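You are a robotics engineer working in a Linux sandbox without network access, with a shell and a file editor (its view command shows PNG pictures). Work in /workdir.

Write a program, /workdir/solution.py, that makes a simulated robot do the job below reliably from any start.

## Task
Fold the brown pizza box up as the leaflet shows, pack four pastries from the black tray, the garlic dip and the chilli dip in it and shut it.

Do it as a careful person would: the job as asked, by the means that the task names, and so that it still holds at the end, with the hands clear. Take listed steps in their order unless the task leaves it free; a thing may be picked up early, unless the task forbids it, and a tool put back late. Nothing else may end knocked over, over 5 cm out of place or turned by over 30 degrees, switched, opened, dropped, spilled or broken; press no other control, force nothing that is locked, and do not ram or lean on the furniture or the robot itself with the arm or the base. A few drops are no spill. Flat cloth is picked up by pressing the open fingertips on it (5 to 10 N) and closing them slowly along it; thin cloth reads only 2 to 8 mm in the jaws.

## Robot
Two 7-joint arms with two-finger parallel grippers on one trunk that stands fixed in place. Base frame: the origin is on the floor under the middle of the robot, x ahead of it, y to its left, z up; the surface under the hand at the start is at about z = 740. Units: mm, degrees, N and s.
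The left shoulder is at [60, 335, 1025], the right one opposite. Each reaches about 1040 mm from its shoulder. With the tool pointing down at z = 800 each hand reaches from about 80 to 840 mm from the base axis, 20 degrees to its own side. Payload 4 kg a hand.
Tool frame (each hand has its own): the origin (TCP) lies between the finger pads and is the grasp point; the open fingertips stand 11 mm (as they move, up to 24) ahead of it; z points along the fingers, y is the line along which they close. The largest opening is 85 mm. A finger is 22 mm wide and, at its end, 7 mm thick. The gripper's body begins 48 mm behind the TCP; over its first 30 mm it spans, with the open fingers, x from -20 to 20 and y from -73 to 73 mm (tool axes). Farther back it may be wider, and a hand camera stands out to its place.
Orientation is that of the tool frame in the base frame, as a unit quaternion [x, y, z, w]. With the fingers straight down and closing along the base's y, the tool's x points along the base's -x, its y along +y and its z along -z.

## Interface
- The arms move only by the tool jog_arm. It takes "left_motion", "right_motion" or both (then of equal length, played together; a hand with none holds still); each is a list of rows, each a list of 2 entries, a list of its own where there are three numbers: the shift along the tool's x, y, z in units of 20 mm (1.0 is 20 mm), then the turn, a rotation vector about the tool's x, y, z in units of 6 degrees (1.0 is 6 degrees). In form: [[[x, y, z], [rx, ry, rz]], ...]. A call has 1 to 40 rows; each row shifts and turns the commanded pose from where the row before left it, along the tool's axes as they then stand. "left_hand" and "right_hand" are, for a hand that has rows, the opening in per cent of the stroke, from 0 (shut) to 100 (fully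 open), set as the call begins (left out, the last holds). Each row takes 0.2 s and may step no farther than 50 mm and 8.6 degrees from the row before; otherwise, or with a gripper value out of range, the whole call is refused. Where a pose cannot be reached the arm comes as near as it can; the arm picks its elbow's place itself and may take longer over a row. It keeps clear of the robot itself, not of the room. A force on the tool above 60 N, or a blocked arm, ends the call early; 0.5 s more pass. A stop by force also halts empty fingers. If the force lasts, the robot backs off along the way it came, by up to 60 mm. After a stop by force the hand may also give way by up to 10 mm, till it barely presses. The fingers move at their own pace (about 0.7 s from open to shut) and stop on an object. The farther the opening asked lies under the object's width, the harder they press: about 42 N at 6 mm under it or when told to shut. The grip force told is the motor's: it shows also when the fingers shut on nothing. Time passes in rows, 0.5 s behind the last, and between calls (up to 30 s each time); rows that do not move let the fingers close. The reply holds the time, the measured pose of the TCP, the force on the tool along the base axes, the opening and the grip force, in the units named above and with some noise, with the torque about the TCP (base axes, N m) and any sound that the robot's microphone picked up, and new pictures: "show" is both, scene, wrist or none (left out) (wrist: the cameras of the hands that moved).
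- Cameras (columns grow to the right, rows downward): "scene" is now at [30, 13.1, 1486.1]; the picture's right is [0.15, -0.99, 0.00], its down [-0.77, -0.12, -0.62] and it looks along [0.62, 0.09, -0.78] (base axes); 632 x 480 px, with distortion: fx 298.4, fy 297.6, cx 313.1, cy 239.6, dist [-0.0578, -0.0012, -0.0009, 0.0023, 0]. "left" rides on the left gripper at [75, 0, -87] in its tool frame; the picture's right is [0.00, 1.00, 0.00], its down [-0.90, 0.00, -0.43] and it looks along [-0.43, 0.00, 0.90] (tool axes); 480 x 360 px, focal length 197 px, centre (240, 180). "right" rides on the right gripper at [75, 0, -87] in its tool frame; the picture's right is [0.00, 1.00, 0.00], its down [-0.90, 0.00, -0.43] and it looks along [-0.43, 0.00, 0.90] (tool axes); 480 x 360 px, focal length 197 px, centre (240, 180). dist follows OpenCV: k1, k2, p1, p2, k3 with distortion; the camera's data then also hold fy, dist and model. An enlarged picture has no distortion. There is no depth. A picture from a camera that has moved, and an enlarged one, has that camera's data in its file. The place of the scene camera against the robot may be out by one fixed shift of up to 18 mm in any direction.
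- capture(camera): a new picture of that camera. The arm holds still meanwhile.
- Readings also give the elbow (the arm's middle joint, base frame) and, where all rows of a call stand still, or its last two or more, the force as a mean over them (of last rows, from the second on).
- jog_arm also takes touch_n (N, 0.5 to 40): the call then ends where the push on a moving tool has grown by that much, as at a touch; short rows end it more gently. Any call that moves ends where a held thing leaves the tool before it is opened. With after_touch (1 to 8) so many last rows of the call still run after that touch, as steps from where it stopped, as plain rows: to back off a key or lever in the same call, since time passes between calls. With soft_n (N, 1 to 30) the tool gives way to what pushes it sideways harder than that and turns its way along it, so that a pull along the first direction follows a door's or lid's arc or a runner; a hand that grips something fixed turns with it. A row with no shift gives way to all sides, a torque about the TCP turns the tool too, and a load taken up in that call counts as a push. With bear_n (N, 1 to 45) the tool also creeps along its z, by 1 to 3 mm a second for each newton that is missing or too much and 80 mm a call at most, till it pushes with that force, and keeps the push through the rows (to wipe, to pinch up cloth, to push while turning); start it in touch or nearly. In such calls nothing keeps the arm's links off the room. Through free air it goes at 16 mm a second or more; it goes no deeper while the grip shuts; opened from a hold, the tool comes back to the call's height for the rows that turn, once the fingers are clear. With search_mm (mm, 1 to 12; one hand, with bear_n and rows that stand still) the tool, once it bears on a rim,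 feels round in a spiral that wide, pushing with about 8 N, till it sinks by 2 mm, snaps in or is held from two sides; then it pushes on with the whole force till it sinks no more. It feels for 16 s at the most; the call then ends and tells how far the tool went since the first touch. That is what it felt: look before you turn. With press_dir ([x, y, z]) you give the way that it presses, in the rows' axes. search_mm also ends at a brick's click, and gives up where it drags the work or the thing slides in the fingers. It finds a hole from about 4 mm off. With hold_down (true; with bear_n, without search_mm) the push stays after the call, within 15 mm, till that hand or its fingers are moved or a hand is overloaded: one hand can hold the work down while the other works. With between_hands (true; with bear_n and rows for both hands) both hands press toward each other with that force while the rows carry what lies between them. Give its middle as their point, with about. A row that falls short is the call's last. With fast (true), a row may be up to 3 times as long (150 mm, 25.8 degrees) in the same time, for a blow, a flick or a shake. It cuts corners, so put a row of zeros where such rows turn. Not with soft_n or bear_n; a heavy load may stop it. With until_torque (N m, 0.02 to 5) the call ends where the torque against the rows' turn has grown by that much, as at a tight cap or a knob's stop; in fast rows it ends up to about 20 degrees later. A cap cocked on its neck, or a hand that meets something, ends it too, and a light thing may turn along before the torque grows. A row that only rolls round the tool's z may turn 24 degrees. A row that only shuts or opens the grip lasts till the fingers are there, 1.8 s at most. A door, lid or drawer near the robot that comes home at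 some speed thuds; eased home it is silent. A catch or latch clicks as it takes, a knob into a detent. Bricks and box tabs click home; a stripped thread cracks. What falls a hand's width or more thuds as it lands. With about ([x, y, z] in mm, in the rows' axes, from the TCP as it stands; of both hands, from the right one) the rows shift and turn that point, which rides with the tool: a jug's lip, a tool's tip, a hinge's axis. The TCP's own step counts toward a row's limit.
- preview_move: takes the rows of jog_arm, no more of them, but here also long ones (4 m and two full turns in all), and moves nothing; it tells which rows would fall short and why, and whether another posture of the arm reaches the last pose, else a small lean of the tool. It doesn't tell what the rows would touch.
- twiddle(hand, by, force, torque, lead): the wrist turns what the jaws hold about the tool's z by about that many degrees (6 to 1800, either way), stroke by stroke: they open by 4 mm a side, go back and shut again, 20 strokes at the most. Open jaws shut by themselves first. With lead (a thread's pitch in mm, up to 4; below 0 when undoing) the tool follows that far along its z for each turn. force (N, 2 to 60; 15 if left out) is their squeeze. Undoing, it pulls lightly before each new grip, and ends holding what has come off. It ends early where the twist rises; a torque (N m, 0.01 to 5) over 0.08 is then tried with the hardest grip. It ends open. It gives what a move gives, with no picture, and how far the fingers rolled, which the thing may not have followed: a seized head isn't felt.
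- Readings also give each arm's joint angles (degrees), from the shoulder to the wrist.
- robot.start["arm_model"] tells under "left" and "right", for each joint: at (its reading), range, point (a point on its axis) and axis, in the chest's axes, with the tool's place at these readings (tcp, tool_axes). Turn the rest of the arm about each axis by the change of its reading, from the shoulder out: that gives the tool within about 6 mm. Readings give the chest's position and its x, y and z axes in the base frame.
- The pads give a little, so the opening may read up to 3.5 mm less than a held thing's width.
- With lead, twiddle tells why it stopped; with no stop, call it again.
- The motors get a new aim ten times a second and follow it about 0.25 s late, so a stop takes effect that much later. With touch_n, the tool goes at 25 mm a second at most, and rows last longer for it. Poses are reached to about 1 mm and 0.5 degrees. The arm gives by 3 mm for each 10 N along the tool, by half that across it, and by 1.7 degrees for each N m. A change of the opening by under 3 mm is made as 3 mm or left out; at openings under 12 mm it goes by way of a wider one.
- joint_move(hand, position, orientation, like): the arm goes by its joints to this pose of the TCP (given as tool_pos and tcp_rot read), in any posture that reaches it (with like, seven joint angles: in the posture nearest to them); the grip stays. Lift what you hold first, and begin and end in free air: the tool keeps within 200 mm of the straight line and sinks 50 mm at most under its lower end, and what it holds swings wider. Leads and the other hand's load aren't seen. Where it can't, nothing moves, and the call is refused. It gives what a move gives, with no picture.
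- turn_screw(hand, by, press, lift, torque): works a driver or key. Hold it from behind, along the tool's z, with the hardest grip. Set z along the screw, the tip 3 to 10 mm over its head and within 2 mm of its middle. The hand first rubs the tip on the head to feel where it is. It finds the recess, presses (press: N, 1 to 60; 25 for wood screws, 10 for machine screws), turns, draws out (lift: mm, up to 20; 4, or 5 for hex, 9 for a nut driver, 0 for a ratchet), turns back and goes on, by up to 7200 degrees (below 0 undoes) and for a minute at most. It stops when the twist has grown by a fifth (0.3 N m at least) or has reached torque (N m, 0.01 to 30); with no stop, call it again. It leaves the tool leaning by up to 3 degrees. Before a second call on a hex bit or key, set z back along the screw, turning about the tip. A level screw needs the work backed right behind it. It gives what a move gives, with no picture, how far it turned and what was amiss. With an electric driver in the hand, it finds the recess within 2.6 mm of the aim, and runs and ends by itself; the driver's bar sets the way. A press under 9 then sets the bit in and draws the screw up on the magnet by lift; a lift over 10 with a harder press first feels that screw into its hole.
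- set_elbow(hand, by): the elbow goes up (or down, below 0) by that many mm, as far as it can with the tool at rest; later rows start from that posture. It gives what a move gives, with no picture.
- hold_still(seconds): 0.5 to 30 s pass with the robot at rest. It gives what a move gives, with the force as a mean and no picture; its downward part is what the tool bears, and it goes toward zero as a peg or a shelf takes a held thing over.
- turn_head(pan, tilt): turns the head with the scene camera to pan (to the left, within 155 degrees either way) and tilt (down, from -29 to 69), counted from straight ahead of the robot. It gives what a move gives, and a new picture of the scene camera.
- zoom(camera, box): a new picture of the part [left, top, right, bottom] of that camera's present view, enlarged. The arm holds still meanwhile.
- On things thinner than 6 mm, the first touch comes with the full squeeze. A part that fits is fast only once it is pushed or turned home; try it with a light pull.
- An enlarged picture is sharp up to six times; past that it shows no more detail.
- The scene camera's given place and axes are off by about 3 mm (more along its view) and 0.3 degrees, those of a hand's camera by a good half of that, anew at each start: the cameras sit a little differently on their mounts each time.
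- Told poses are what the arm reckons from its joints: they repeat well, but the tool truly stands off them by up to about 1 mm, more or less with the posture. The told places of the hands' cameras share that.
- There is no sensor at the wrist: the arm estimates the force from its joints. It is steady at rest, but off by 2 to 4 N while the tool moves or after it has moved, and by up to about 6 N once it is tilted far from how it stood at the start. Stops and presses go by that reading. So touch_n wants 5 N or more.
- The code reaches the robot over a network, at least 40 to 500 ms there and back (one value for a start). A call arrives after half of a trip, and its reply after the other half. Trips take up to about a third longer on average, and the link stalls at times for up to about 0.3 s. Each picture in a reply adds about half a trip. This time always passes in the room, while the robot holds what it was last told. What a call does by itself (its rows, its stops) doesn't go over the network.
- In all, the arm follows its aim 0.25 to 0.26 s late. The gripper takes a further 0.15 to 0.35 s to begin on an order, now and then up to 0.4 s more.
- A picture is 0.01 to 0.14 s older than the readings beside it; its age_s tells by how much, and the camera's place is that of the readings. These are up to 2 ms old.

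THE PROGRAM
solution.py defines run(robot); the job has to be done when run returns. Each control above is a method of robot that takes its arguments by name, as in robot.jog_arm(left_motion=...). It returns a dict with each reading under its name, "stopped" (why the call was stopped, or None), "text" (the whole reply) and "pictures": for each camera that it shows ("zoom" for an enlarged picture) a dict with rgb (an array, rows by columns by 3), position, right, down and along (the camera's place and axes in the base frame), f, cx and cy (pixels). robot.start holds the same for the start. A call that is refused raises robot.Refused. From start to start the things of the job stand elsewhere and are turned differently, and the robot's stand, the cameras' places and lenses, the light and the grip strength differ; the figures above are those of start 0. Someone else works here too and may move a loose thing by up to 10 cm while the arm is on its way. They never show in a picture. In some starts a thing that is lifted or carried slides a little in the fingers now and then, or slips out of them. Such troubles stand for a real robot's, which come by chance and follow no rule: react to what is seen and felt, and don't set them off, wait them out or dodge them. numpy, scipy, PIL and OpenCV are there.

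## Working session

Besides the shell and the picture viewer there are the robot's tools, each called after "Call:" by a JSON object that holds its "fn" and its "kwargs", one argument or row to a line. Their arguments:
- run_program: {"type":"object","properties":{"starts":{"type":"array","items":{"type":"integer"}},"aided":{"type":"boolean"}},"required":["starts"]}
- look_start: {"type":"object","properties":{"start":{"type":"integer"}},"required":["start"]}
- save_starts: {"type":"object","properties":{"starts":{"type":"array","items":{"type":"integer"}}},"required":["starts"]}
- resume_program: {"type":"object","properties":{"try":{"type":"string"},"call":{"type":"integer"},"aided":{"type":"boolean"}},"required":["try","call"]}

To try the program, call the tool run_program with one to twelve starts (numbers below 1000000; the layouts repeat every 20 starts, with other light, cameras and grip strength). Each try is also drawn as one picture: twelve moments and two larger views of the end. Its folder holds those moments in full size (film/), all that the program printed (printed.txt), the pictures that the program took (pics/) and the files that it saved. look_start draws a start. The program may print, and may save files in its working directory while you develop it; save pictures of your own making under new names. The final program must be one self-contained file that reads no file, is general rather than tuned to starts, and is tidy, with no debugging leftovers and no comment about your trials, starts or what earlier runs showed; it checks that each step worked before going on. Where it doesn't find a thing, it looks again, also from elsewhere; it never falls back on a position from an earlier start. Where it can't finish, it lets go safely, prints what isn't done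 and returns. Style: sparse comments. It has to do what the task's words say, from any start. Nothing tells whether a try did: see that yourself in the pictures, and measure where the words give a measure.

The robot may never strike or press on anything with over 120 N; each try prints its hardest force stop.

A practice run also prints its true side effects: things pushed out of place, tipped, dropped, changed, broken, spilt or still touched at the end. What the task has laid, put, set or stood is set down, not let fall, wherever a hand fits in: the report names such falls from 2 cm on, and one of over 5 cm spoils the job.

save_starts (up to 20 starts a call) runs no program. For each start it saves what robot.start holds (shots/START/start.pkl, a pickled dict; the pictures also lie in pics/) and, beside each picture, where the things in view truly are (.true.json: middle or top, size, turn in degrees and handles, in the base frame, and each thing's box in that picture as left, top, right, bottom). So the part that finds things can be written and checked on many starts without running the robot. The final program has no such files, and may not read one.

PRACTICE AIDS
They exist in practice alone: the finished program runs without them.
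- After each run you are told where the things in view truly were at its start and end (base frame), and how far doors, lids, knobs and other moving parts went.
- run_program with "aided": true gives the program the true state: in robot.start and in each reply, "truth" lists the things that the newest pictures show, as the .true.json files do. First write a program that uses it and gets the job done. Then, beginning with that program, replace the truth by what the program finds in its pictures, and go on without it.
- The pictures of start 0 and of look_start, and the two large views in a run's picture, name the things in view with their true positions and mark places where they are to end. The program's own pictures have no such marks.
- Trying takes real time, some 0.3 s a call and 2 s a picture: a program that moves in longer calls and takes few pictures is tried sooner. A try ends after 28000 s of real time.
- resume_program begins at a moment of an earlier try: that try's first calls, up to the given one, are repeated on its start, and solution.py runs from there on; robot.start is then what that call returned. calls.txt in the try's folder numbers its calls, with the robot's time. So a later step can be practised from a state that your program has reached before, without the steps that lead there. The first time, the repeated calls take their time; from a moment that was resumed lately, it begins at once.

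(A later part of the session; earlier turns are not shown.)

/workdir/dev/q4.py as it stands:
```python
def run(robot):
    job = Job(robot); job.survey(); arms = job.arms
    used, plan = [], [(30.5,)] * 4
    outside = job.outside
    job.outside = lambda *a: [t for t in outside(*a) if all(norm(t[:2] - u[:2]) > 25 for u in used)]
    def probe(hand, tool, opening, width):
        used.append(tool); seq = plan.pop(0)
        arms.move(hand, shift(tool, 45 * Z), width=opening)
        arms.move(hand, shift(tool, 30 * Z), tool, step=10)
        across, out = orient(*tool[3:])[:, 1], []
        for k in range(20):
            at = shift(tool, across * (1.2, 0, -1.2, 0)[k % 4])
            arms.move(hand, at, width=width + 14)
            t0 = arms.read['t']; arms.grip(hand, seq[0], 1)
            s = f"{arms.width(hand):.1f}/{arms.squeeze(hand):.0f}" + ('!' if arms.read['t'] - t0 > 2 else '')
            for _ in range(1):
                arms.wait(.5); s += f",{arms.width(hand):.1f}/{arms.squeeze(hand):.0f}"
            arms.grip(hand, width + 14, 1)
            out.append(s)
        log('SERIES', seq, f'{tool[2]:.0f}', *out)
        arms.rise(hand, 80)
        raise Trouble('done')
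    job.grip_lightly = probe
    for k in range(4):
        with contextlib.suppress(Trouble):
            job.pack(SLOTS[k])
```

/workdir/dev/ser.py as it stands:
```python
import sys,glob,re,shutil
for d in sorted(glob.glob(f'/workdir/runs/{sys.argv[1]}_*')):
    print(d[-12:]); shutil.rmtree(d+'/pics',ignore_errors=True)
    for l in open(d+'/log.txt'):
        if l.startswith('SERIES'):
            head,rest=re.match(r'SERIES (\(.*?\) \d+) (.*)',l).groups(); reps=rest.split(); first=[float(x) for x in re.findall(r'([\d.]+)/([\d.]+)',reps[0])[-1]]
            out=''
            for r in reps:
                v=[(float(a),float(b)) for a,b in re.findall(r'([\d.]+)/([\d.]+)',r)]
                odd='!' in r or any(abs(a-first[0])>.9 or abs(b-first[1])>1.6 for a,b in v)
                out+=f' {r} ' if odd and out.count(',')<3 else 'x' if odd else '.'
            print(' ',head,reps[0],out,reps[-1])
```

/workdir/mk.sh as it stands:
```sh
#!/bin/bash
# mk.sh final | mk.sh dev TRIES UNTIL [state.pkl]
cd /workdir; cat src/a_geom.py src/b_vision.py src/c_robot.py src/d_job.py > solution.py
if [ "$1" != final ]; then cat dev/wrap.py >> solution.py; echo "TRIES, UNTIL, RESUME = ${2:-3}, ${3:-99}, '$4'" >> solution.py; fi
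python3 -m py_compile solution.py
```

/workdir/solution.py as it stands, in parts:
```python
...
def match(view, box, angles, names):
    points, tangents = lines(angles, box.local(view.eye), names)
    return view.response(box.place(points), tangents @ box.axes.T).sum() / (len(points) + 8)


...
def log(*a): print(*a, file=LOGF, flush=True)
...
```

Call:
{"fn": "run_program", "kwargs": {
  "starts": [100,102,38],
  "aided": true
}}

```text
start 100: the program ran to its end; ended at 428 s after 353 calls; force stops 0; side effects: pz roll2 broken; picture: runs/050_start100/film.png
truly, at the start (base frame, mm): brown pizza box middle [574.0, 121.0, 741.0], turned 174.0 degrees; pastry middle [722.0, 479.0, 755.0], turned 80.0 degrees; brown pizza box inside top [573.0, 120.0, 743.0], turned 174.0 degrees; pastry middle [587.0, 491.0, 755.0], turned 86.0 degrees; pastry middle [655.0, 485.0, 755.0], turned 83.0 degrees; pastry middle [519.0, 498.0, 755.0], turned 89.0 degrees; garlic dip middle [555.0, -332.0, 756.0], turned 104.0 degrees; chilli dip middle [643.0, -310.0, 756.0], turned 104.0 degrees; black tray middle [621.0, 488.0, 745.0], turned 85.0 degrees; brown pizza box right lid wing middle [436.0, -79.0, 741.0], turned to 0.0 degrees (shut 90.0, open 0.0); brown pizza box lid middle [553.0, -87.0, 741.0], turned to 0.0 degrees (shut 90.0, open 0.0); brown pizza box right back ear middle [437.0, 28.0, 741.0], turned to 0.0 degrees (shut 90.0, open 0.0); brown pizza box lid flap middle [543.0, -184.0, 741.0], turned to 0.0 degrees (shut 90.0, open 0.0); brown pizza box back wall middle [563.0, 14.0, 741.0], turned to -0.0 degrees (shut 90.0, open 0.0); brown pizza box inner wall middle [590.0, 285.0, 741.0], turned to -0.0 degrees (shut 90.0,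 open 0.0); brown pizza box right front ear middle [458.0, 241.0, 741.0], turned to -0.0 degrees (shut 90.0, open 0.0)
truly, at the end (base frame, mm): brown pizza box middle [574.0, 121.0, 741.0], turned 174.0 degrees; pastry middle [725.0, 478.0, 755.0], turned 80.0 degrees; brown pizza box inside top [573.0, 120.0, 743.0], turned 174.0 degrees; pastry middle [587.0, 491.0, 755.0], turned 86.0 degrees; pastry middle [657.0, 485.0, 755.0], turned 83.0 degrees; pastry middle [522.0, 497.0, 755.0], turned 88.0 degrees; garlic dip middle [555.0, -332.0, 756.0], turned 104.0 degrees; chilli dip middle [643.0, -310.0, 756.0], turned 104.0 degrees; white tray middle [599.0, -321.0, 745.0], turned 104.0 degrees; black tray middle [621.0, 488.0, 745.0], turned 85.0 degrees; brown pizza box lid flap middle [543.0, -184.0, 741.0], turned to 0.0 degrees (shut 90.0, open 0.0); brown pizza box lid middle [553.0, -87.0, 741.0], turned to 0.0 degrees (shut 90.0, open 0.0); brown pizza box left lid wing middle [669.0, -102.0, 741.0], turned to 0.0 degrees (shut 90.0, open 0.0); brown pizza box inner wall middle [590.0, 285.0, 741.0], turned to -0.0 degrees (shut 90.0, open 0.0); brown pizza box right lid wing middle [436.0, -79.0, 741.0], turned to 0.0 degrees (shut 90.0, open 0.0); brown pizza box wall top middle [587.0, 257.0, 741.0], turned to -0.0 degrees (shut 90.0, open 0.0)
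truly, parts that move: brown pizza box right lid wing turns from 90 (shut) to 0 (open) degrees: 0 at the start, 0 to 0 on the way, 0 at the end; brown pizza box lid turns from 90 (shut) to 0 (open) degrees: 0 at the start, 0 to 0 on the way, 0 at the end; brown pizza box right back ear turns from 90 (shut) to 0 (open) degrees: 0 at the start, 0 to 0 on the way, 0 at the end; brown pizza box lid flap turns from 90 (shut) to 0 (open) degrees: 0 at the start, 0 to 0 on the way, 0 at the end; brown pizza box back wall turns from 90 (shut) to 0 (open) degrees: -0 at the start, -0 to -0 on the way, -0 at the end; brown pizza box inner wall turns from 90 (shut) to 0 (open) degrees: -0 at the start, -0 to -0 on the way, -0 at the end; brown pizza box right front ear turns from 90 (shut) to 0 (open) degrees: -0 at the start, -0 to -0 on the way, -0 at the end; brown pizza box left lid wing turns from 90 (shut) to 0 (open) degrees: 0 at the start, 0 to 0 on the way, 0 at the end

start 102: the program ran to its end; ended at 499 s after 361 calls; force stops 0; side effects: pz roll0 broken; pz roll1 broken; pz roll2 broken; pz roll3 broken; picture: runs/050_start102/film.png
truly, at the start (base frame, mm): brown pizza box middle [448.0, -27.0, 741.0], turned -180.0 degrees; pastry middle [636.0, 313.0, 755.0], turned -76.0 degrees; brown pizza box inside top [448.0, -28.0, 743.0], turned -180.0 degrees; pastry middle [569.0, 300.0, 755.0], turned -79.0 degrees; pastry middle [502.0, 288.0, 755.0], turned -82.0 degrees; pastry middle [435.0, 276.0, 755.0], turned -85.0 degrees; garlic dip middle [561.0, -423.0, 756.0], turned 97.0 degrees; chilli dip middle [650.0, -411.0, 756.0], turned 97.0 degrees; black tray middle [535.0, 294.0, 745.0], turned -80.0 degrees; brown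 pizza box left back ear middle [576.0, -133.0, 741.0], turned to 0.0 degrees (shut 90.0, open 0.0); brown pizza box back wall middle [449.0, -134.0, 741.0], turned to -0.0 degrees (shut 90.0, open 0.0); brown pizza box left lid wing middle [566.0, -239.0, 741.0], turned to 0.0 degrees (shut 90.0, open 0.0); brown pizza box lid middle [449.0, -236.0, 741.0], turned to 0.0 degrees (shut 90.0, open 0.0); brown pizza box inner wall middle [448.0, 138.0, 741.0], turned to -0.0 degrees (shut 90.0, open 0.0); brown pizza box left side middle [576.0, -26.0, 741.0], turned to 0.0 degrees (shut 90.0, open 0.0); brown pizza box left front ear middle [575.0, 81.0, 741.0], turned to -0.0 degrees (shut 90.0, open 0.0)
truly, at the end (base frame, mm): brown pizza box middle [448.0, -27.0, 741.0], turned -180.0 degrees; pastry middle [634.0, 312.0, 755.0], turned -76.0 degrees; brown pizza box inside top [448.0, -28.0, 743.0], turned -180.0 degrees; pastry middle [569.0, 299.0, 755.0], turned -78.0 degrees; pastry middle [500.0, 288.0, 755.0], turned -81.0 degrees; pastry middle [435.0, 276.0, 755.0], turned -85.0 degrees; garlic dip middle [561.0, -423.0, 756.0], turned 97.0 degrees; chilli dip middle [650.0, -411.0, 756.0], turned 97.0 degrees; black tray middle [535.0, 294.0, 745.0], turned -80.0 degrees; brown pizza box left front ear middle [575.0, 81.0, 741.0], turned to -0.0 degrees (shut 90.0, open 0.0); brown pizza box inner wall middle [448.0, 138.0, 741.0], turned to -0.0 degrees (shut 90.0, open 0.0); brown pizza box wall top middle [448.0, 109.0, 741.0], turned to -0.0 degrees (shut 90.0, open 0.0); brown pizza box front wall middle [448.0, 81.0, 741.0], turned to -0.0 degrees (shut 90.0, open 0.0); brown pizza box left side middle [576.0, -26.0, 741.0], turned to 0.0 degrees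 (shut 90.0, open 0.0); brown pizza box lid flap middle [449.0, -333.0, 741.0], turned to 0.0 degrees (shut 90.0, open 0.0); brown pizza box right front ear middle [321.0, 80.0, 741.0], turned to -0.0 degrees (shut 90.0, open 0.0)
truly, parts that move: brown pizza box left back ear turns from 90 (shut) to 0 (open) degrees: 0 at the start, 0 to 0 on the way, 0 at the end; brown pizza box back wall turns from 90 (shut) to 0 (open) degrees: -0 at the start, -0 to -0 on the way, -0 at the end; brown pizza box left lid wing turns from 90 (shut) to 0 (open) degrees: 0 at the start, 0 to 0 on the way, 0 at the end; brown pizza box lid turns from 90 (shut) to 0 (open) degrees: 0 at the start, 0 to 0 on the way, 0 at the end; brown pizza box inner wall turns from 90 (shut) to 0 (open) degrees: -0 at the start, -0 to -0 on the way, -0 at the end; brown pizza box left side turns from 90 (shut) to 0 (open) degrees: 0 at the start, 0 to 0 on the way, 0 at the end; brown pizza box left front ear turns from 90 (shut) to 0 (open) degrees: -0 at the start, -0 to -0 on the way, -0 at the end; brown pizza box lid flap turns from 90 (shut) to 0 (open) degrees: 0 at the start, 0 to 0 on the way, 0 at the end

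start 38: the program ran to its end; ended at 427 s after 356 calls; force stops 0; side effects: none; picture: runs/050_start38/film.png
truly, at the start (base frame, mm): brown pizza box middle [454.0, -78.0, 741.0], turned -5.0 degrees; pastry middle [417.0, 380.0, 755.0], turned 108.0 degrees; brown pizza box inside top [454.0, -76.0, 743.0], turned -5.0 degrees; pastry middle [615.0, 429.0, 755.0], turned 99.0 degrees; pastry middle [549.0, 412.0, 755.0], turned 102.0 degrees; pastry middle [483.0, 396.0, 755.0], turned 105.0 degrees; garlic dip middle [447.0, -390.0, 756.0], turned 115.0 degrees; chilli dip middle [529.0, -352.0, 756.0], turned 115.0 degrees; brown pizza box front wall middle [444.0, -185.0, 741.0], turned to -0.0 degrees (shut 90.0, open 0.0); brown pizza box lid flap middle [482.0, 228.0, 741.0], turned to 0.0 degrees (shut 90.0, open 0.0); brown pizza box wall top middle [441.0, -213.0, 741.0], turned to -0.0 degrees (shut 90.0, open 0.0); brown pizza box left side middle [327.0, -66.0, 741.0], turned to 0.0 degrees (shut 90.0, open 0.0); brown pizza box inner wall middle [438.0, -242.0, 741.0], turned to -0.0 degrees (shut 90.0, open 0.0); brown pizza box right side middle [580.0, -90.0, 741.0], turned to 0.0 degrees (shut 90.0, open 0.0); black tray middle [516.0, 404.0, 745.0], turned 104.0 degrees; brown pizza box back wall middle [464.0, 29.0, 741.0], turned to -0.0 degrees (shut 90.0, open 0.0)
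truly, at the end (base frame, mm): brown pizza box middle [454.0, -78.0, 741.0], turned -5.0 degrees; pastry middle [417.0, 380.0, 755.0], turned 109.0 degrees; brown pizza box inside top [454.0, -76.0, 743.0], turned -5.0 degrees; pastry middle [614.0, 429.0, 755.0], turned 99.0 degrees; pastry middle [549.0, 412.0, 755.0], turned 103.0 degrees; pastry middle [482.0, 395.0, 755.0], turned 105.0 degrees; garlic dip middle [447.0, -390.0, 756.0], turned 115.0 degrees; chilli dip middle [529.0, -352.0, 756.0], turned 115.0 degrees; black tray middle [516.0, 404.0, 745.0], turned 104.0 degrees; white tray middle [488.0, -371.0, 745.0], turned 115.0 degrees; brown pizza box lid flap middle [482.0, 228.0, 741.0], turned to 0.0 degrees (shut 90.0, open 0.0); brown pizza box inner wall middle [438.0, -242.0, 741.0], turned to -0.0 degrees (shut 90.0, open 0.0); brown pizza box wall top middle [441.0, -213.0, 741.0], turned to -0.0 degrees (shut 90.0, open 0.0); brown pizza box right lid wing middle [590.0, 123.0, 741.0], turned to 0.0 degrees (shut 90.0, open 0.0); brown pizza box front wall middle [444.0, -185.0, 741.0], turned to -0.0 degrees (shut 90.0, open 0.0); brown pizza box right front ear middle [570.0, -197.0, 741.0], turned to -0.0 degrees (shut 90.0, open 0.0)
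truly, parts that move: brown pizza box front wall turns from 90 (shut) to 0 (open) degrees: -0 at the start, -0 to -0 on the way, -0 at the end; brown pizza box lid flap turns from 90 (shut) to 0 (open) degrees: 0 at the start, 0 to 0 on the way, 0 at the end; brown pizza box wall top turns from 90 (shut) to 0 (open) degrees: -0 at the start, -0 to -0 on the way, -0 at the end; brown pizza box left side turns from 90 (shut) to 0 (open) degrees: 0 at the start, 0 to 0 on the way, 0 at the end; brown pizza box inner wall turns from 90 (shut) to 0 (open) degrees: -0 at the start, -0 to -0 on the way, -0 at the end; brown pizza box right side turns from 90 (shut) to 0 (open) degrees: 0 at the start, 0 to 0 on the way, 0 at the end; brown pizza box back wall turns from 90 (shut) to 0 (open) degrees: -0 at the start, -0 to -0 on the way, -0 at the end; brown pizza box left front ear turns from 90 (shut) to 0 (open) degrees: -0 at the start, -0 to -0 on the way, -0 at the end
```

```bash
cd /workdir; python3 dev/ser.py 050
```

```text
050_start100
  (30.5,) 771 31.6/3,31.6/3 .................... 31.6/3,31.6/4
  (30.5,) 771 31.6/4,31.6/5 .. 32.0/3,32.0/3  31.6/3,31.6/3  31.6/3,31.6/3 xxx.xx.xxxxxxxx 28.3/22,31.6/1
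  (30.5,) 776 31.6/3,31.6/4 .................... 31.6/4,31.6/4
  (30.5,) 776 31.6/4,31.6/4 .................... 31.6/4,31.6/4
050_start102
  (30.5,) 776 31.6/4,31.6/4 ....... 30.4/1!,30.4/1  30.8/1,30.4/0  30.8/1,30.8/1 xxxxxxxxxx 30.8/0,30.8/1
  (30.5,) 771 30.8/4,31.2/5 . 31.6/3,31.6/3  31.6/3,31.6/3  31.6/4,31.6/3 xxxxxxxxxxxxxxxx 30.4/1,30.4/1
  (30.5,) 771 31.6/3,31.6/4 ........ 31.2/0!,31.2/1  31.2/0,31.2/0  30.4/0,30.4/0 xxxxxxxxx 30.4/0,30.8/1
  (30.5,) 776 31.6/4,31.6/4 ........ 30.4/0!,30.4/1  30.8/1,30.8/0  30.8/1,30.8/1 xxxxxxxxx 30.8/1,30.8/0
/050_start38
  (30.5,) 776 31.9/4,31.9/4 .................... 32.4/4,32.4/4
  (30.5,) 771 32.4/3,32.4/4 ......... 27.6/19!,31.7/3  31.7/2,31.7/2  31.7/3,31.7/2 xxxxxxxx 31.7/2,31.7/2
  (30.5,) 771 31.9/5,31.9/4 ............ 32.4/3,29.5/0  31.7/2,31.7/3 ... 31.9/4!,31.7/3 .. 31.7/3,31.7/3
  (30.5,) 771 31.9/4,31.9/4 ........ 31.9/5!,31.9/4 ....... 32.9/3,31.2/1 ... 32.4/4,32.4/4
```

```bash
cd /workdir; grep SERIES runs/050_start100/log.txt | sed -n 2p; grep SERIES runs/050_start102/log.txt | cut -c1-230;  grep SERIES runs/050_start102/log.txt | sed -n 2p;  grep SERIES runs/050_start38/log.txt | cut -c1-260 | tail -3
```

```text
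SERIES (30.5,) 771 31.6/4,31.6/5 30.8/4,30.8/4 32.0/3,32.0/3 31.6/3,31.6/3 31.6/3,31.6/3 31.6/3,31.6/3 31.6/3,31.6/4 31.6/3,31.6/4 31.6/4,31.6/4 31.6/3,31.6/4 31.6/4,31.6/3 31.6/4,31.6/4 30.0/11,30.8/1 34.1/1!,31.2/1 30.8/1,30.8/1 31.2/1,31.2/1 29.6/4,29.6/3 30.8/1,30.8/2 31.2/1,31.2/2 28.3/22,31.6/1
SERIES (30.5,) 776 31.6/4,31.6/4 31.6/3,31.6/3 31.6/3,31.6/4 31.2/4,31.2/4 31.2/4,31.2/4 31.2/4,31.2/4 30.8/4,30.8/4 30.4/1!,30.4/1 30.8/1,30.4/0 30.8/1,30.8/1 30.8/1,30.8/1 31.2/1,31.2/1 30.4/2,30.4/1 30.8/0,30.4/1 30.8/1,30.8/1 
SERIES (30.5,) 771 30.8/4,31.2/5 31.6/3,31.6/3 31.6/3,31.6/3 31.6/4,31.6/3 31.2/1!,31.2/1 31.2/1,31.2/0 31.2/0,31.2/0 30.4/1,30.4/1 30.8/0,30.8/1 30.8/0,30.8/1 31.2/0,31.2/0 31.2/1,31.2/0 31.2/1,31.2/1 30.4/1,30.4/1 30.8/1,30.8/1 
SERIES (30.5,) 771 31.6/3,31.6/4 31.6/4,31.6/4 31.6/4,31.6/4 30.8/5,30.8/5 31.6/4,31.6/4 30.8/5,30.8/5 31.6/3,31.6/4 31.6/3,31.6/4 31.2/0!,31.2/1 31.2/0,31.2/0 30.4/0,30.4/0 30.8/0,30.8/1 30.8/0,30.8/0 30.8/0,30.8/0 30.8/0,30.8/0 
SERIES (30.5,) 776 31.6/4,31.6/4 31.6/4,31.6/4 31.6/4,31.6/3 31.6/4,31.6/4 31.6/4,31.6/4 31.6/4,31.6/4 31.6/4,31.6/5 31.2/4,31.2/4 30.4/0!,30.4/1 30.8/1,30.8/0 30.8/1,30.8/1 31.2/1,31.2/1 31.2/0,31.2/0 30.4/1,30.4/1 30.8/1,30.8/1 
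SERIES (30.5,) 771 30.8/4,31.2/5 31.6/3,31.6/3 31.6/3,31.6/3 31.6/4,31.6/3 31.2/1!,31.2/1 31.2/1,31.2/0 31.2/0,31.2/0 30.4/1,30.4/1 30.8/0,30.8/1 30.8/0,30.8/1 31.2/0,31.2/0 31.2/1,31.2/0 31.2/1,31.2/1 30.4/1,30.4/1 30.8/1,30.8/1 30.8/0,30.8/0 30.8/1,31.2/1 31.2/0,31.2/0 31.2/0,31.2/0 30.4/1,30.4/1
SERIES (30.5,) 771 32.4/3,32.4/4 31.9/4,31.9/4 32.4/3,32.4/4 32.4/3,32.4/4 32.4/4,32.4/3 31.9/4,31.9/5 31.9/4,32.4/4 32.4/4,32.4/4 32.4/3,32.4/4 27.6/19!,31.7/3 31.7/2,31.7/2 31.7/3,31.7/2 31.2/2,31.2/2 31.7/1!,31.7/2 31.7/2,31.7/3 31.7/2!,31.7/2 31.7/2,31.7/2
SERIES (30.5,) 771 31.9/5,31.9/4 32.4/3,32.4/4 32.4/3,32.4/4 32.4/3,32.4/3 31.9/4,31.9/4 32.4/4,32.4/4 32.4/3,32.4/4 32.4/3,32.4/3 31.9/4,31.9/4 32.4/4,32.4/4 32.4/3,32.4/3 32.4/3,32.4/3 32.4/3,29.5/0 31.7/2,31.7/3 31.7/3,31.7/3 31.7/3,31.7/4 31.7/3,31.7/4 31.
SERIES (30.5,) 771 31.9/4,31.9/4 32.4/4,32.4/4 32.4/4,32.4/4 32.4/3,32.4/3 31.9/4,31.9/5 32.4/4,32.4/4 32.4/3,32.4/4 32.4/4,32.4/3 31.9/5!,31.9/4 32.4/4,32.4/4 32.4/3,32.4/3 32.4/3,32.4/3 31.9/4,31.9/4 32.4/4,32.4/4 32.4/3,32.4/3 32.4/3,32.4/4 32.9/3,31.2/1 32
```

```bash
cd /workdir
sed -i 's/\[(30.5,)\] \* 4/[(27.5,), (26,), (27.5,), (28.5,)]/' dev/q4.py
./mk.sh dev 1 && cat dev/q4.py >> solution.py
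cat > dev/ser.py <<'E'
import sys,glob,re,shutil
import numpy as np
for d in sorted(glob.glob(f'/workdir/runs/{sys.argv[1]}_*')):
    print(d[-12:]); shutil.rmtree(d+'/pics',ignore_errors=True)
    for l in open(d+'/log.txt'):
        if l.startswith('SERIES'):
            head,rest=re.match(r'SERIES (\(.*?\) \d+) (.*)',l).groups(); reps=rest.split(); first=[float(x) for x in re.findall(r'([\d.]+)/([\d.]+)',reps[0])[-1]]
            out=''
            for r in reps:
                v=[(float(a),float(b)) for a,b in re.findall(r'([\d.]+)/([\d.]+)',r)]
                odd='!' in r or any(abs(a-first[0])>1.3 or abs(b-first[1])>2.1 for a,b in v)
                out+=f' {r} ' if odd and out.count(',')<2 else 'x' if odd else '.'
            print(' ',head,reps[0],out,reps[-1])
E
```

```text
(no output)
```

Call:
{"fn": "run_program", "kwargs": {
  "starts": [100,102],
  "aided": true
}}

```text
start 100: the program ran to its end; ended at 454 s after 353 calls; force stops 0; side effects: none; picture: runs/051_start100/film.png
truly, at the start (base frame, mm): brown pizza box middle [574.0, 121.0, 741.0], turned 174.0 degrees; pastry middle [722.0, 479.0, 755.0], turned 80.0 degrees; brown pizza box inside top [573.0, 120.0, 743.0], turned 174.0 degrees; pastry middle [587.0, 491.0, 755.0], turned 86.0 degrees; pastry middle [655.0, 485.0, 755.0], turned 83.0 degrees; pastry middle [519.0, 498.0, 755.0], turned 89.0 degrees; garlic dip middle [555.0, -332.0, 756.0], turned 104.0 degrees; chilli dip middle [643.0, -310.0, 756.0], turned 104.0 degrees; black tray middle [621.0, 488.0, 745.0], turned 85.0 degrees; brown pizza box right lid wing middle [436.0, -79.0, 741.0], turned to 0.0 degrees (shut 90.0, open 0.0); brown pizza box lid middle [553.0, -87.0, 741.0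], turned to 0.0 degrees (shut 90.0, open 0.0); brown pizza box right back ear middle [437.0, 28.0, 741.0], turned to 0.0 degrees (shut 90.0, open 0.0); brown pizza box lid flap middle [543.0, -184.0, 741.0], turned to 0.0 degrees (shut 90.0, open 0.0); brown pizza box back wall middle [563.0, 14.0, 741.0], turned to -0.0 degrees (shut 90.0, open 0.0); brown pizza box inner wall middle [590.0, 285.0, 741.0], turned to -0.0 degrees (shut 90.0, open 0.0); brown pizza box right front ear middle [458.0, 241.0, 741.0], turned to -0.0 degrees (shut 90.0, open 0.0)
truly, at the end (base frame, mm): brown pizza box middle [574.0, 121.0, 741.0], turned 174.0 degrees; pastry middle [726.0, 477.0, 755.0], turned 80.0 degrees; brown pizza box inside top [573.0, 120.0, 743.0], turned 174.0 degrees; pastry middle [587.0, 492.0, 755.0], turned 86.0 degrees; pastry middle [657.0, 484.0, 755.0], turned 83.0 degrees; pastry middle [522.0, 498.0, 755.0], turned 88.0 degrees; garlic dip middle [555.0, -332.0, 756.0], turned 104.0 degrees; chilli dip middle [643.0, -310.0, 756.0], turned 104.0 degrees; white tray middle [599.0, -321.0, 745.0], turned 104.0 degrees; black tray middle [621.0, 488.0, 745.0], turned 85.0 degrees; brown pizza box lid flap middle [543.0, -184.0, 741.0], turned to 0.0 degrees (shut 90.0, open 0.0); brown pizza box lid middle [553.0, -87.0, 741.0], turned to 0.0 degrees (shut 90.0, open 0.0); brown pizza box left lid wing middle [669.0, -102.0, 741.0], turned to 0.0 degrees (shut 90.0, open 0.0); brown pizza box inner wall middle [590.0, 285.0, 741.0], turned to -0.0 degrees (shut 90.0, open 0.0); brown pizza box wall top middle [587.0, 257.0, 741.0], turned to -0.0 degrees (shut 90.0, open 0.0); brown pizza box right lid wing middle [436.0, -79.0, 741.0], turned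 to 0.0 degrees (shut 90.0, open 0.0)
truly, parts that move: brown pizza box right lid wing turns from 90 (shut) to 0 (open) degrees: 0 at the start, 0 to 0 on the way, 0 at the end; brown pizza box lid turns from 90 (shut) to 0 (open) degrees: 0 at the start, 0 to 0 on the way, 0 at the end; brown pizza box right back ear turns from 90 (shut) to 0 (open) degrees: 0 at the start, 0 to 0 on the way, 0 at the end; brown pizza box lid flap turns from 90 (shut) to 0 (open) degrees: 0 at the start, 0 to 0 on the way, 0 at the end; brown pizza box back wall turns from 90 (shut) to 0 (open) degrees: -0 at the start, -0 to -0 on the way, -0 at the end; brown pizza box inner wall turns from 90 (shut) to 0 (open) degrees: -0 at the start, -0 to -0 on the way, -0 at the end; brown pizza box right front ear turns from 90 (shut) to 0 (open) degrees: -0 at the start, -0 to -0 on the way, -0 at the end; brown pizza box left lid wing turns from 90 (shut) to 0 (open) degrees: 0 at the start, 0 to 0 on the way, 0 at the end

start 102: the program ran to its end; ended at 501 s after 361 calls; force stops 0; side effects: pz roll0 broken; pz roll1 broken; pz roll2 broken; pz roll3 broken; picture: runs/051_start102/film.png
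truly, at the start (base frame, mm): brown pizza box middle [448.0, -27.0, 741.0], turned -180.0 degrees; pastry middle [636.0, 313.0, 755.0], turned -76.0 degrees; brown pizza box inside top [448.0, -28.0, 743.0], turned -180.0 degrees; pastry middle [569.0, 300.0, 755.0], turned -79.0 degrees; pastry middle [502.0, 288.0, 755.0], turned -82.0 degrees; pastry middle [435.0, 276.0, 755.0], turned -85.0 degrees; garlic dip middle [561.0, -423.0, 756.0], turned 97.0 degrees; chilli dip middle [650.0, -411.0, 756.0], turned 97.0 degrees; black tray middle [535.0, 294.0, 745.0], turned -80.0 degrees; brown pizza box left back ear middle [576.0, -133.0, 741.0], turned to 0.0 degrees (shut 90.0, open 0.0); brown pizza box back wall middle [449.0, -134.0, 741.0], turned to -0.0 degrees (shut 90.0, open 0.0); brown pizza box left lid wing middle [566.0, -239.0, 741.0], turned to 0.0 degrees (shut 90.0, open 0.0); brown pizza box lid middle [449.0, -236.0, 741.0], turned to 0.0 degrees (shut 90.0, open 0.0); brown pizza box inner wall middle [448.0, 138.0, 741.0], turned to -0.0 degrees (shut 90.0, open 0.0); brown pizza box left side middle [576.0, -26.0, 741.0], turned to 0.0 degrees (shut 90.0, open 0.0); brown pizza box left front ear middle [575.0, 81.0, 741.0], turned to -0.0 degrees (shut 90.0, open 0.0)
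truly, at the end (base frame, mm): brown pizza box middle [448.0, -27.0, 741.0], turned -180.0 degrees; pastry middle [635.0, 311.0, 755.0], turned -75.0 degrees; brown pizza box inside top [448.0, -28.0, 743.0], turned -180.0 degrees; pastry middle [568.0, 300.0, 755.0], turned -78.0 degrees; pastry middle [501.0, 288.0, 755.0], turned -81.0 degrees; pastry middle [434.0, 276.0, 755.0], turned -85.0 degrees; garlic dip middle [561.0, -423.0, 756.0], turned 97.0 degrees; chilli dip middle [650.0, -411.0, 756.0], turned 97.0 degrees; black tray middle [535.0, 294.0, 745.0], turned -80.0 degrees; brown pizza box left front ear middle [575.0, 81.0, 741.0], turned to -0.0 degrees (shut 90.0, open 0.0); brown pizza box inner wall middle [448.0, 138.0, 741.0], turned to -0.0 degrees (shut 90.0, open 0.0); brown pizza box wall top middle [448.0, 109.0, 741.0], turned to -0.0 degrees (shut 90.0, open 0.0); brown pizza box front wall middle [448.0, 81.0, 741.0], turned to -0.0 degrees (shut 90.0, open 0.0); brown pizza box left side middle [576.0, -26.0, 741.0], turned to 0.0 degrees (shut 90.0, open 0.0); brown pizza box lid flap middle [449.0, -333.0, 741.0], turned to 0.0 degrees (shut 90.0, open 0.0); brown pizza box right front ear middle [321.0, 80.0, 741.0], turned to -0.0 degrees (shut 90.0, open 0.0)
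truly, parts that move: brown pizza box left back ear turns from 90 (shut) to 0 (open) degrees: 0 at the start, 0 to 0 on the way, 0 at the end; brown pizza box back wall turns from 90 (shut) to 0 (open) degrees: -0 at the start, -0 to -0 on the way, -0 at the end; brown pizza box left lid wing turns from 90 (shut) to 0 (open) degrees: 0 at the start, 0 to 0 on the way, 0 at the end; brown pizza box lid turns from 90 (shut) to 0 (open) degrees: 0 at the start, 0 to 0 on the way, 0 at the end; brown pizza box inner wall turns from 90 (shut) to 0 (open) degrees: -0 at the start, -0 to -0 on the way, -0 at the end; brown pizza box left side turns from 90 (shut) to 0 (open) degrees: 0 at the start, 0 to 0 on the way, 0 at the end; brown pizza box left front ear turns from 90 (shut) to 0 (open) degrees: -0 at the start, -0 to -0 on the way, -0 at the end; brown pizza box lid flap turns from 90 (shut) to 0 (open) degrees: 0 at the start, 0 to 0 on the way, 0 at the end
```

```bash
cd /workdir; python3 dev/ser.py 051
```

```text
051_start100
  (27.5,) 771 29.6/6,30.0/7 ............... 29.2/8!,29.2/8 .... 30.0/6,30.0/6
  (26,) 771 28.9/10,28.9/10 ....... 28.9/10!,28.9/10  28.9/10!,28.9/10 xxx..x..... 28.9/10,28.9/9
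  (27.5,) 776 30.0/6,30.4/6 .................... 29.6/8,29.6/8
  (28.5,) 776 30.4/6,30.4/6 . 29.6/7,32.0/13 ........ 27.9/10,29.6/5 ....x.... 30.0/4,30.0/4
051_start102
  (27.5,) 776 29.6/8,29.6/7 ..... 27.7/6!,27.7/6  28.5/3,28.5/4 xxxxxxxxxxxxx 28.5/4,28.5/4
  (26,) 771 27.3/3!,27.3/4  27.3/3!,27.3/4 . 25.7/5,25.7/6 ........xxxxxxxxx 26.5/1,26.5/2
  (27.5,) 771 23.8/23,28.1/0  23.8/23,28.1/0 .......... 26.5/2,26.5/2 ........ 28.5/1,28.5/0
  (28.5,) 776 30.0/6,30.0/6 . 32.4/0,28.9/1  28.9/1,28.9/1 xxxxxxxxxxxxxxxxx 28.5/1,28.5/1
```

```bash
cd /workdir && wc -l src/* && cat mk.sh && ls runs | tail -20
```

```text
  183 src/a_geom.py
  248 src/b_vision.py
  158 src/c_robot.py
  805 src/d_job.py
 1394 total
#!/bin/bash
# mk.sh final | mk.sh dev TRIES UNTIL [state.pkl]
cd /workdir; cat src/a_geom.py src/b_vision.py src/c_robot.py src/d_job.py > solution.py
if [ "$1" != final ]; then cat dev/wrap.py >> solution.py; echo "TRIES, UNTIL, RESUME = ${2:-3}, ${3:-99}, '$4'" >> solution.py; fi
python3 -m py_compile solution.py
043_start100
043_start102
044_start38
045_start100
045_start102
045_start38
046_start38
047_start100
047_start102
047_start38
048_start100
048_start102
048_start38
049_start100
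049_start102
050_start100
050_start102
050_start38
051_start100
051_start102
```

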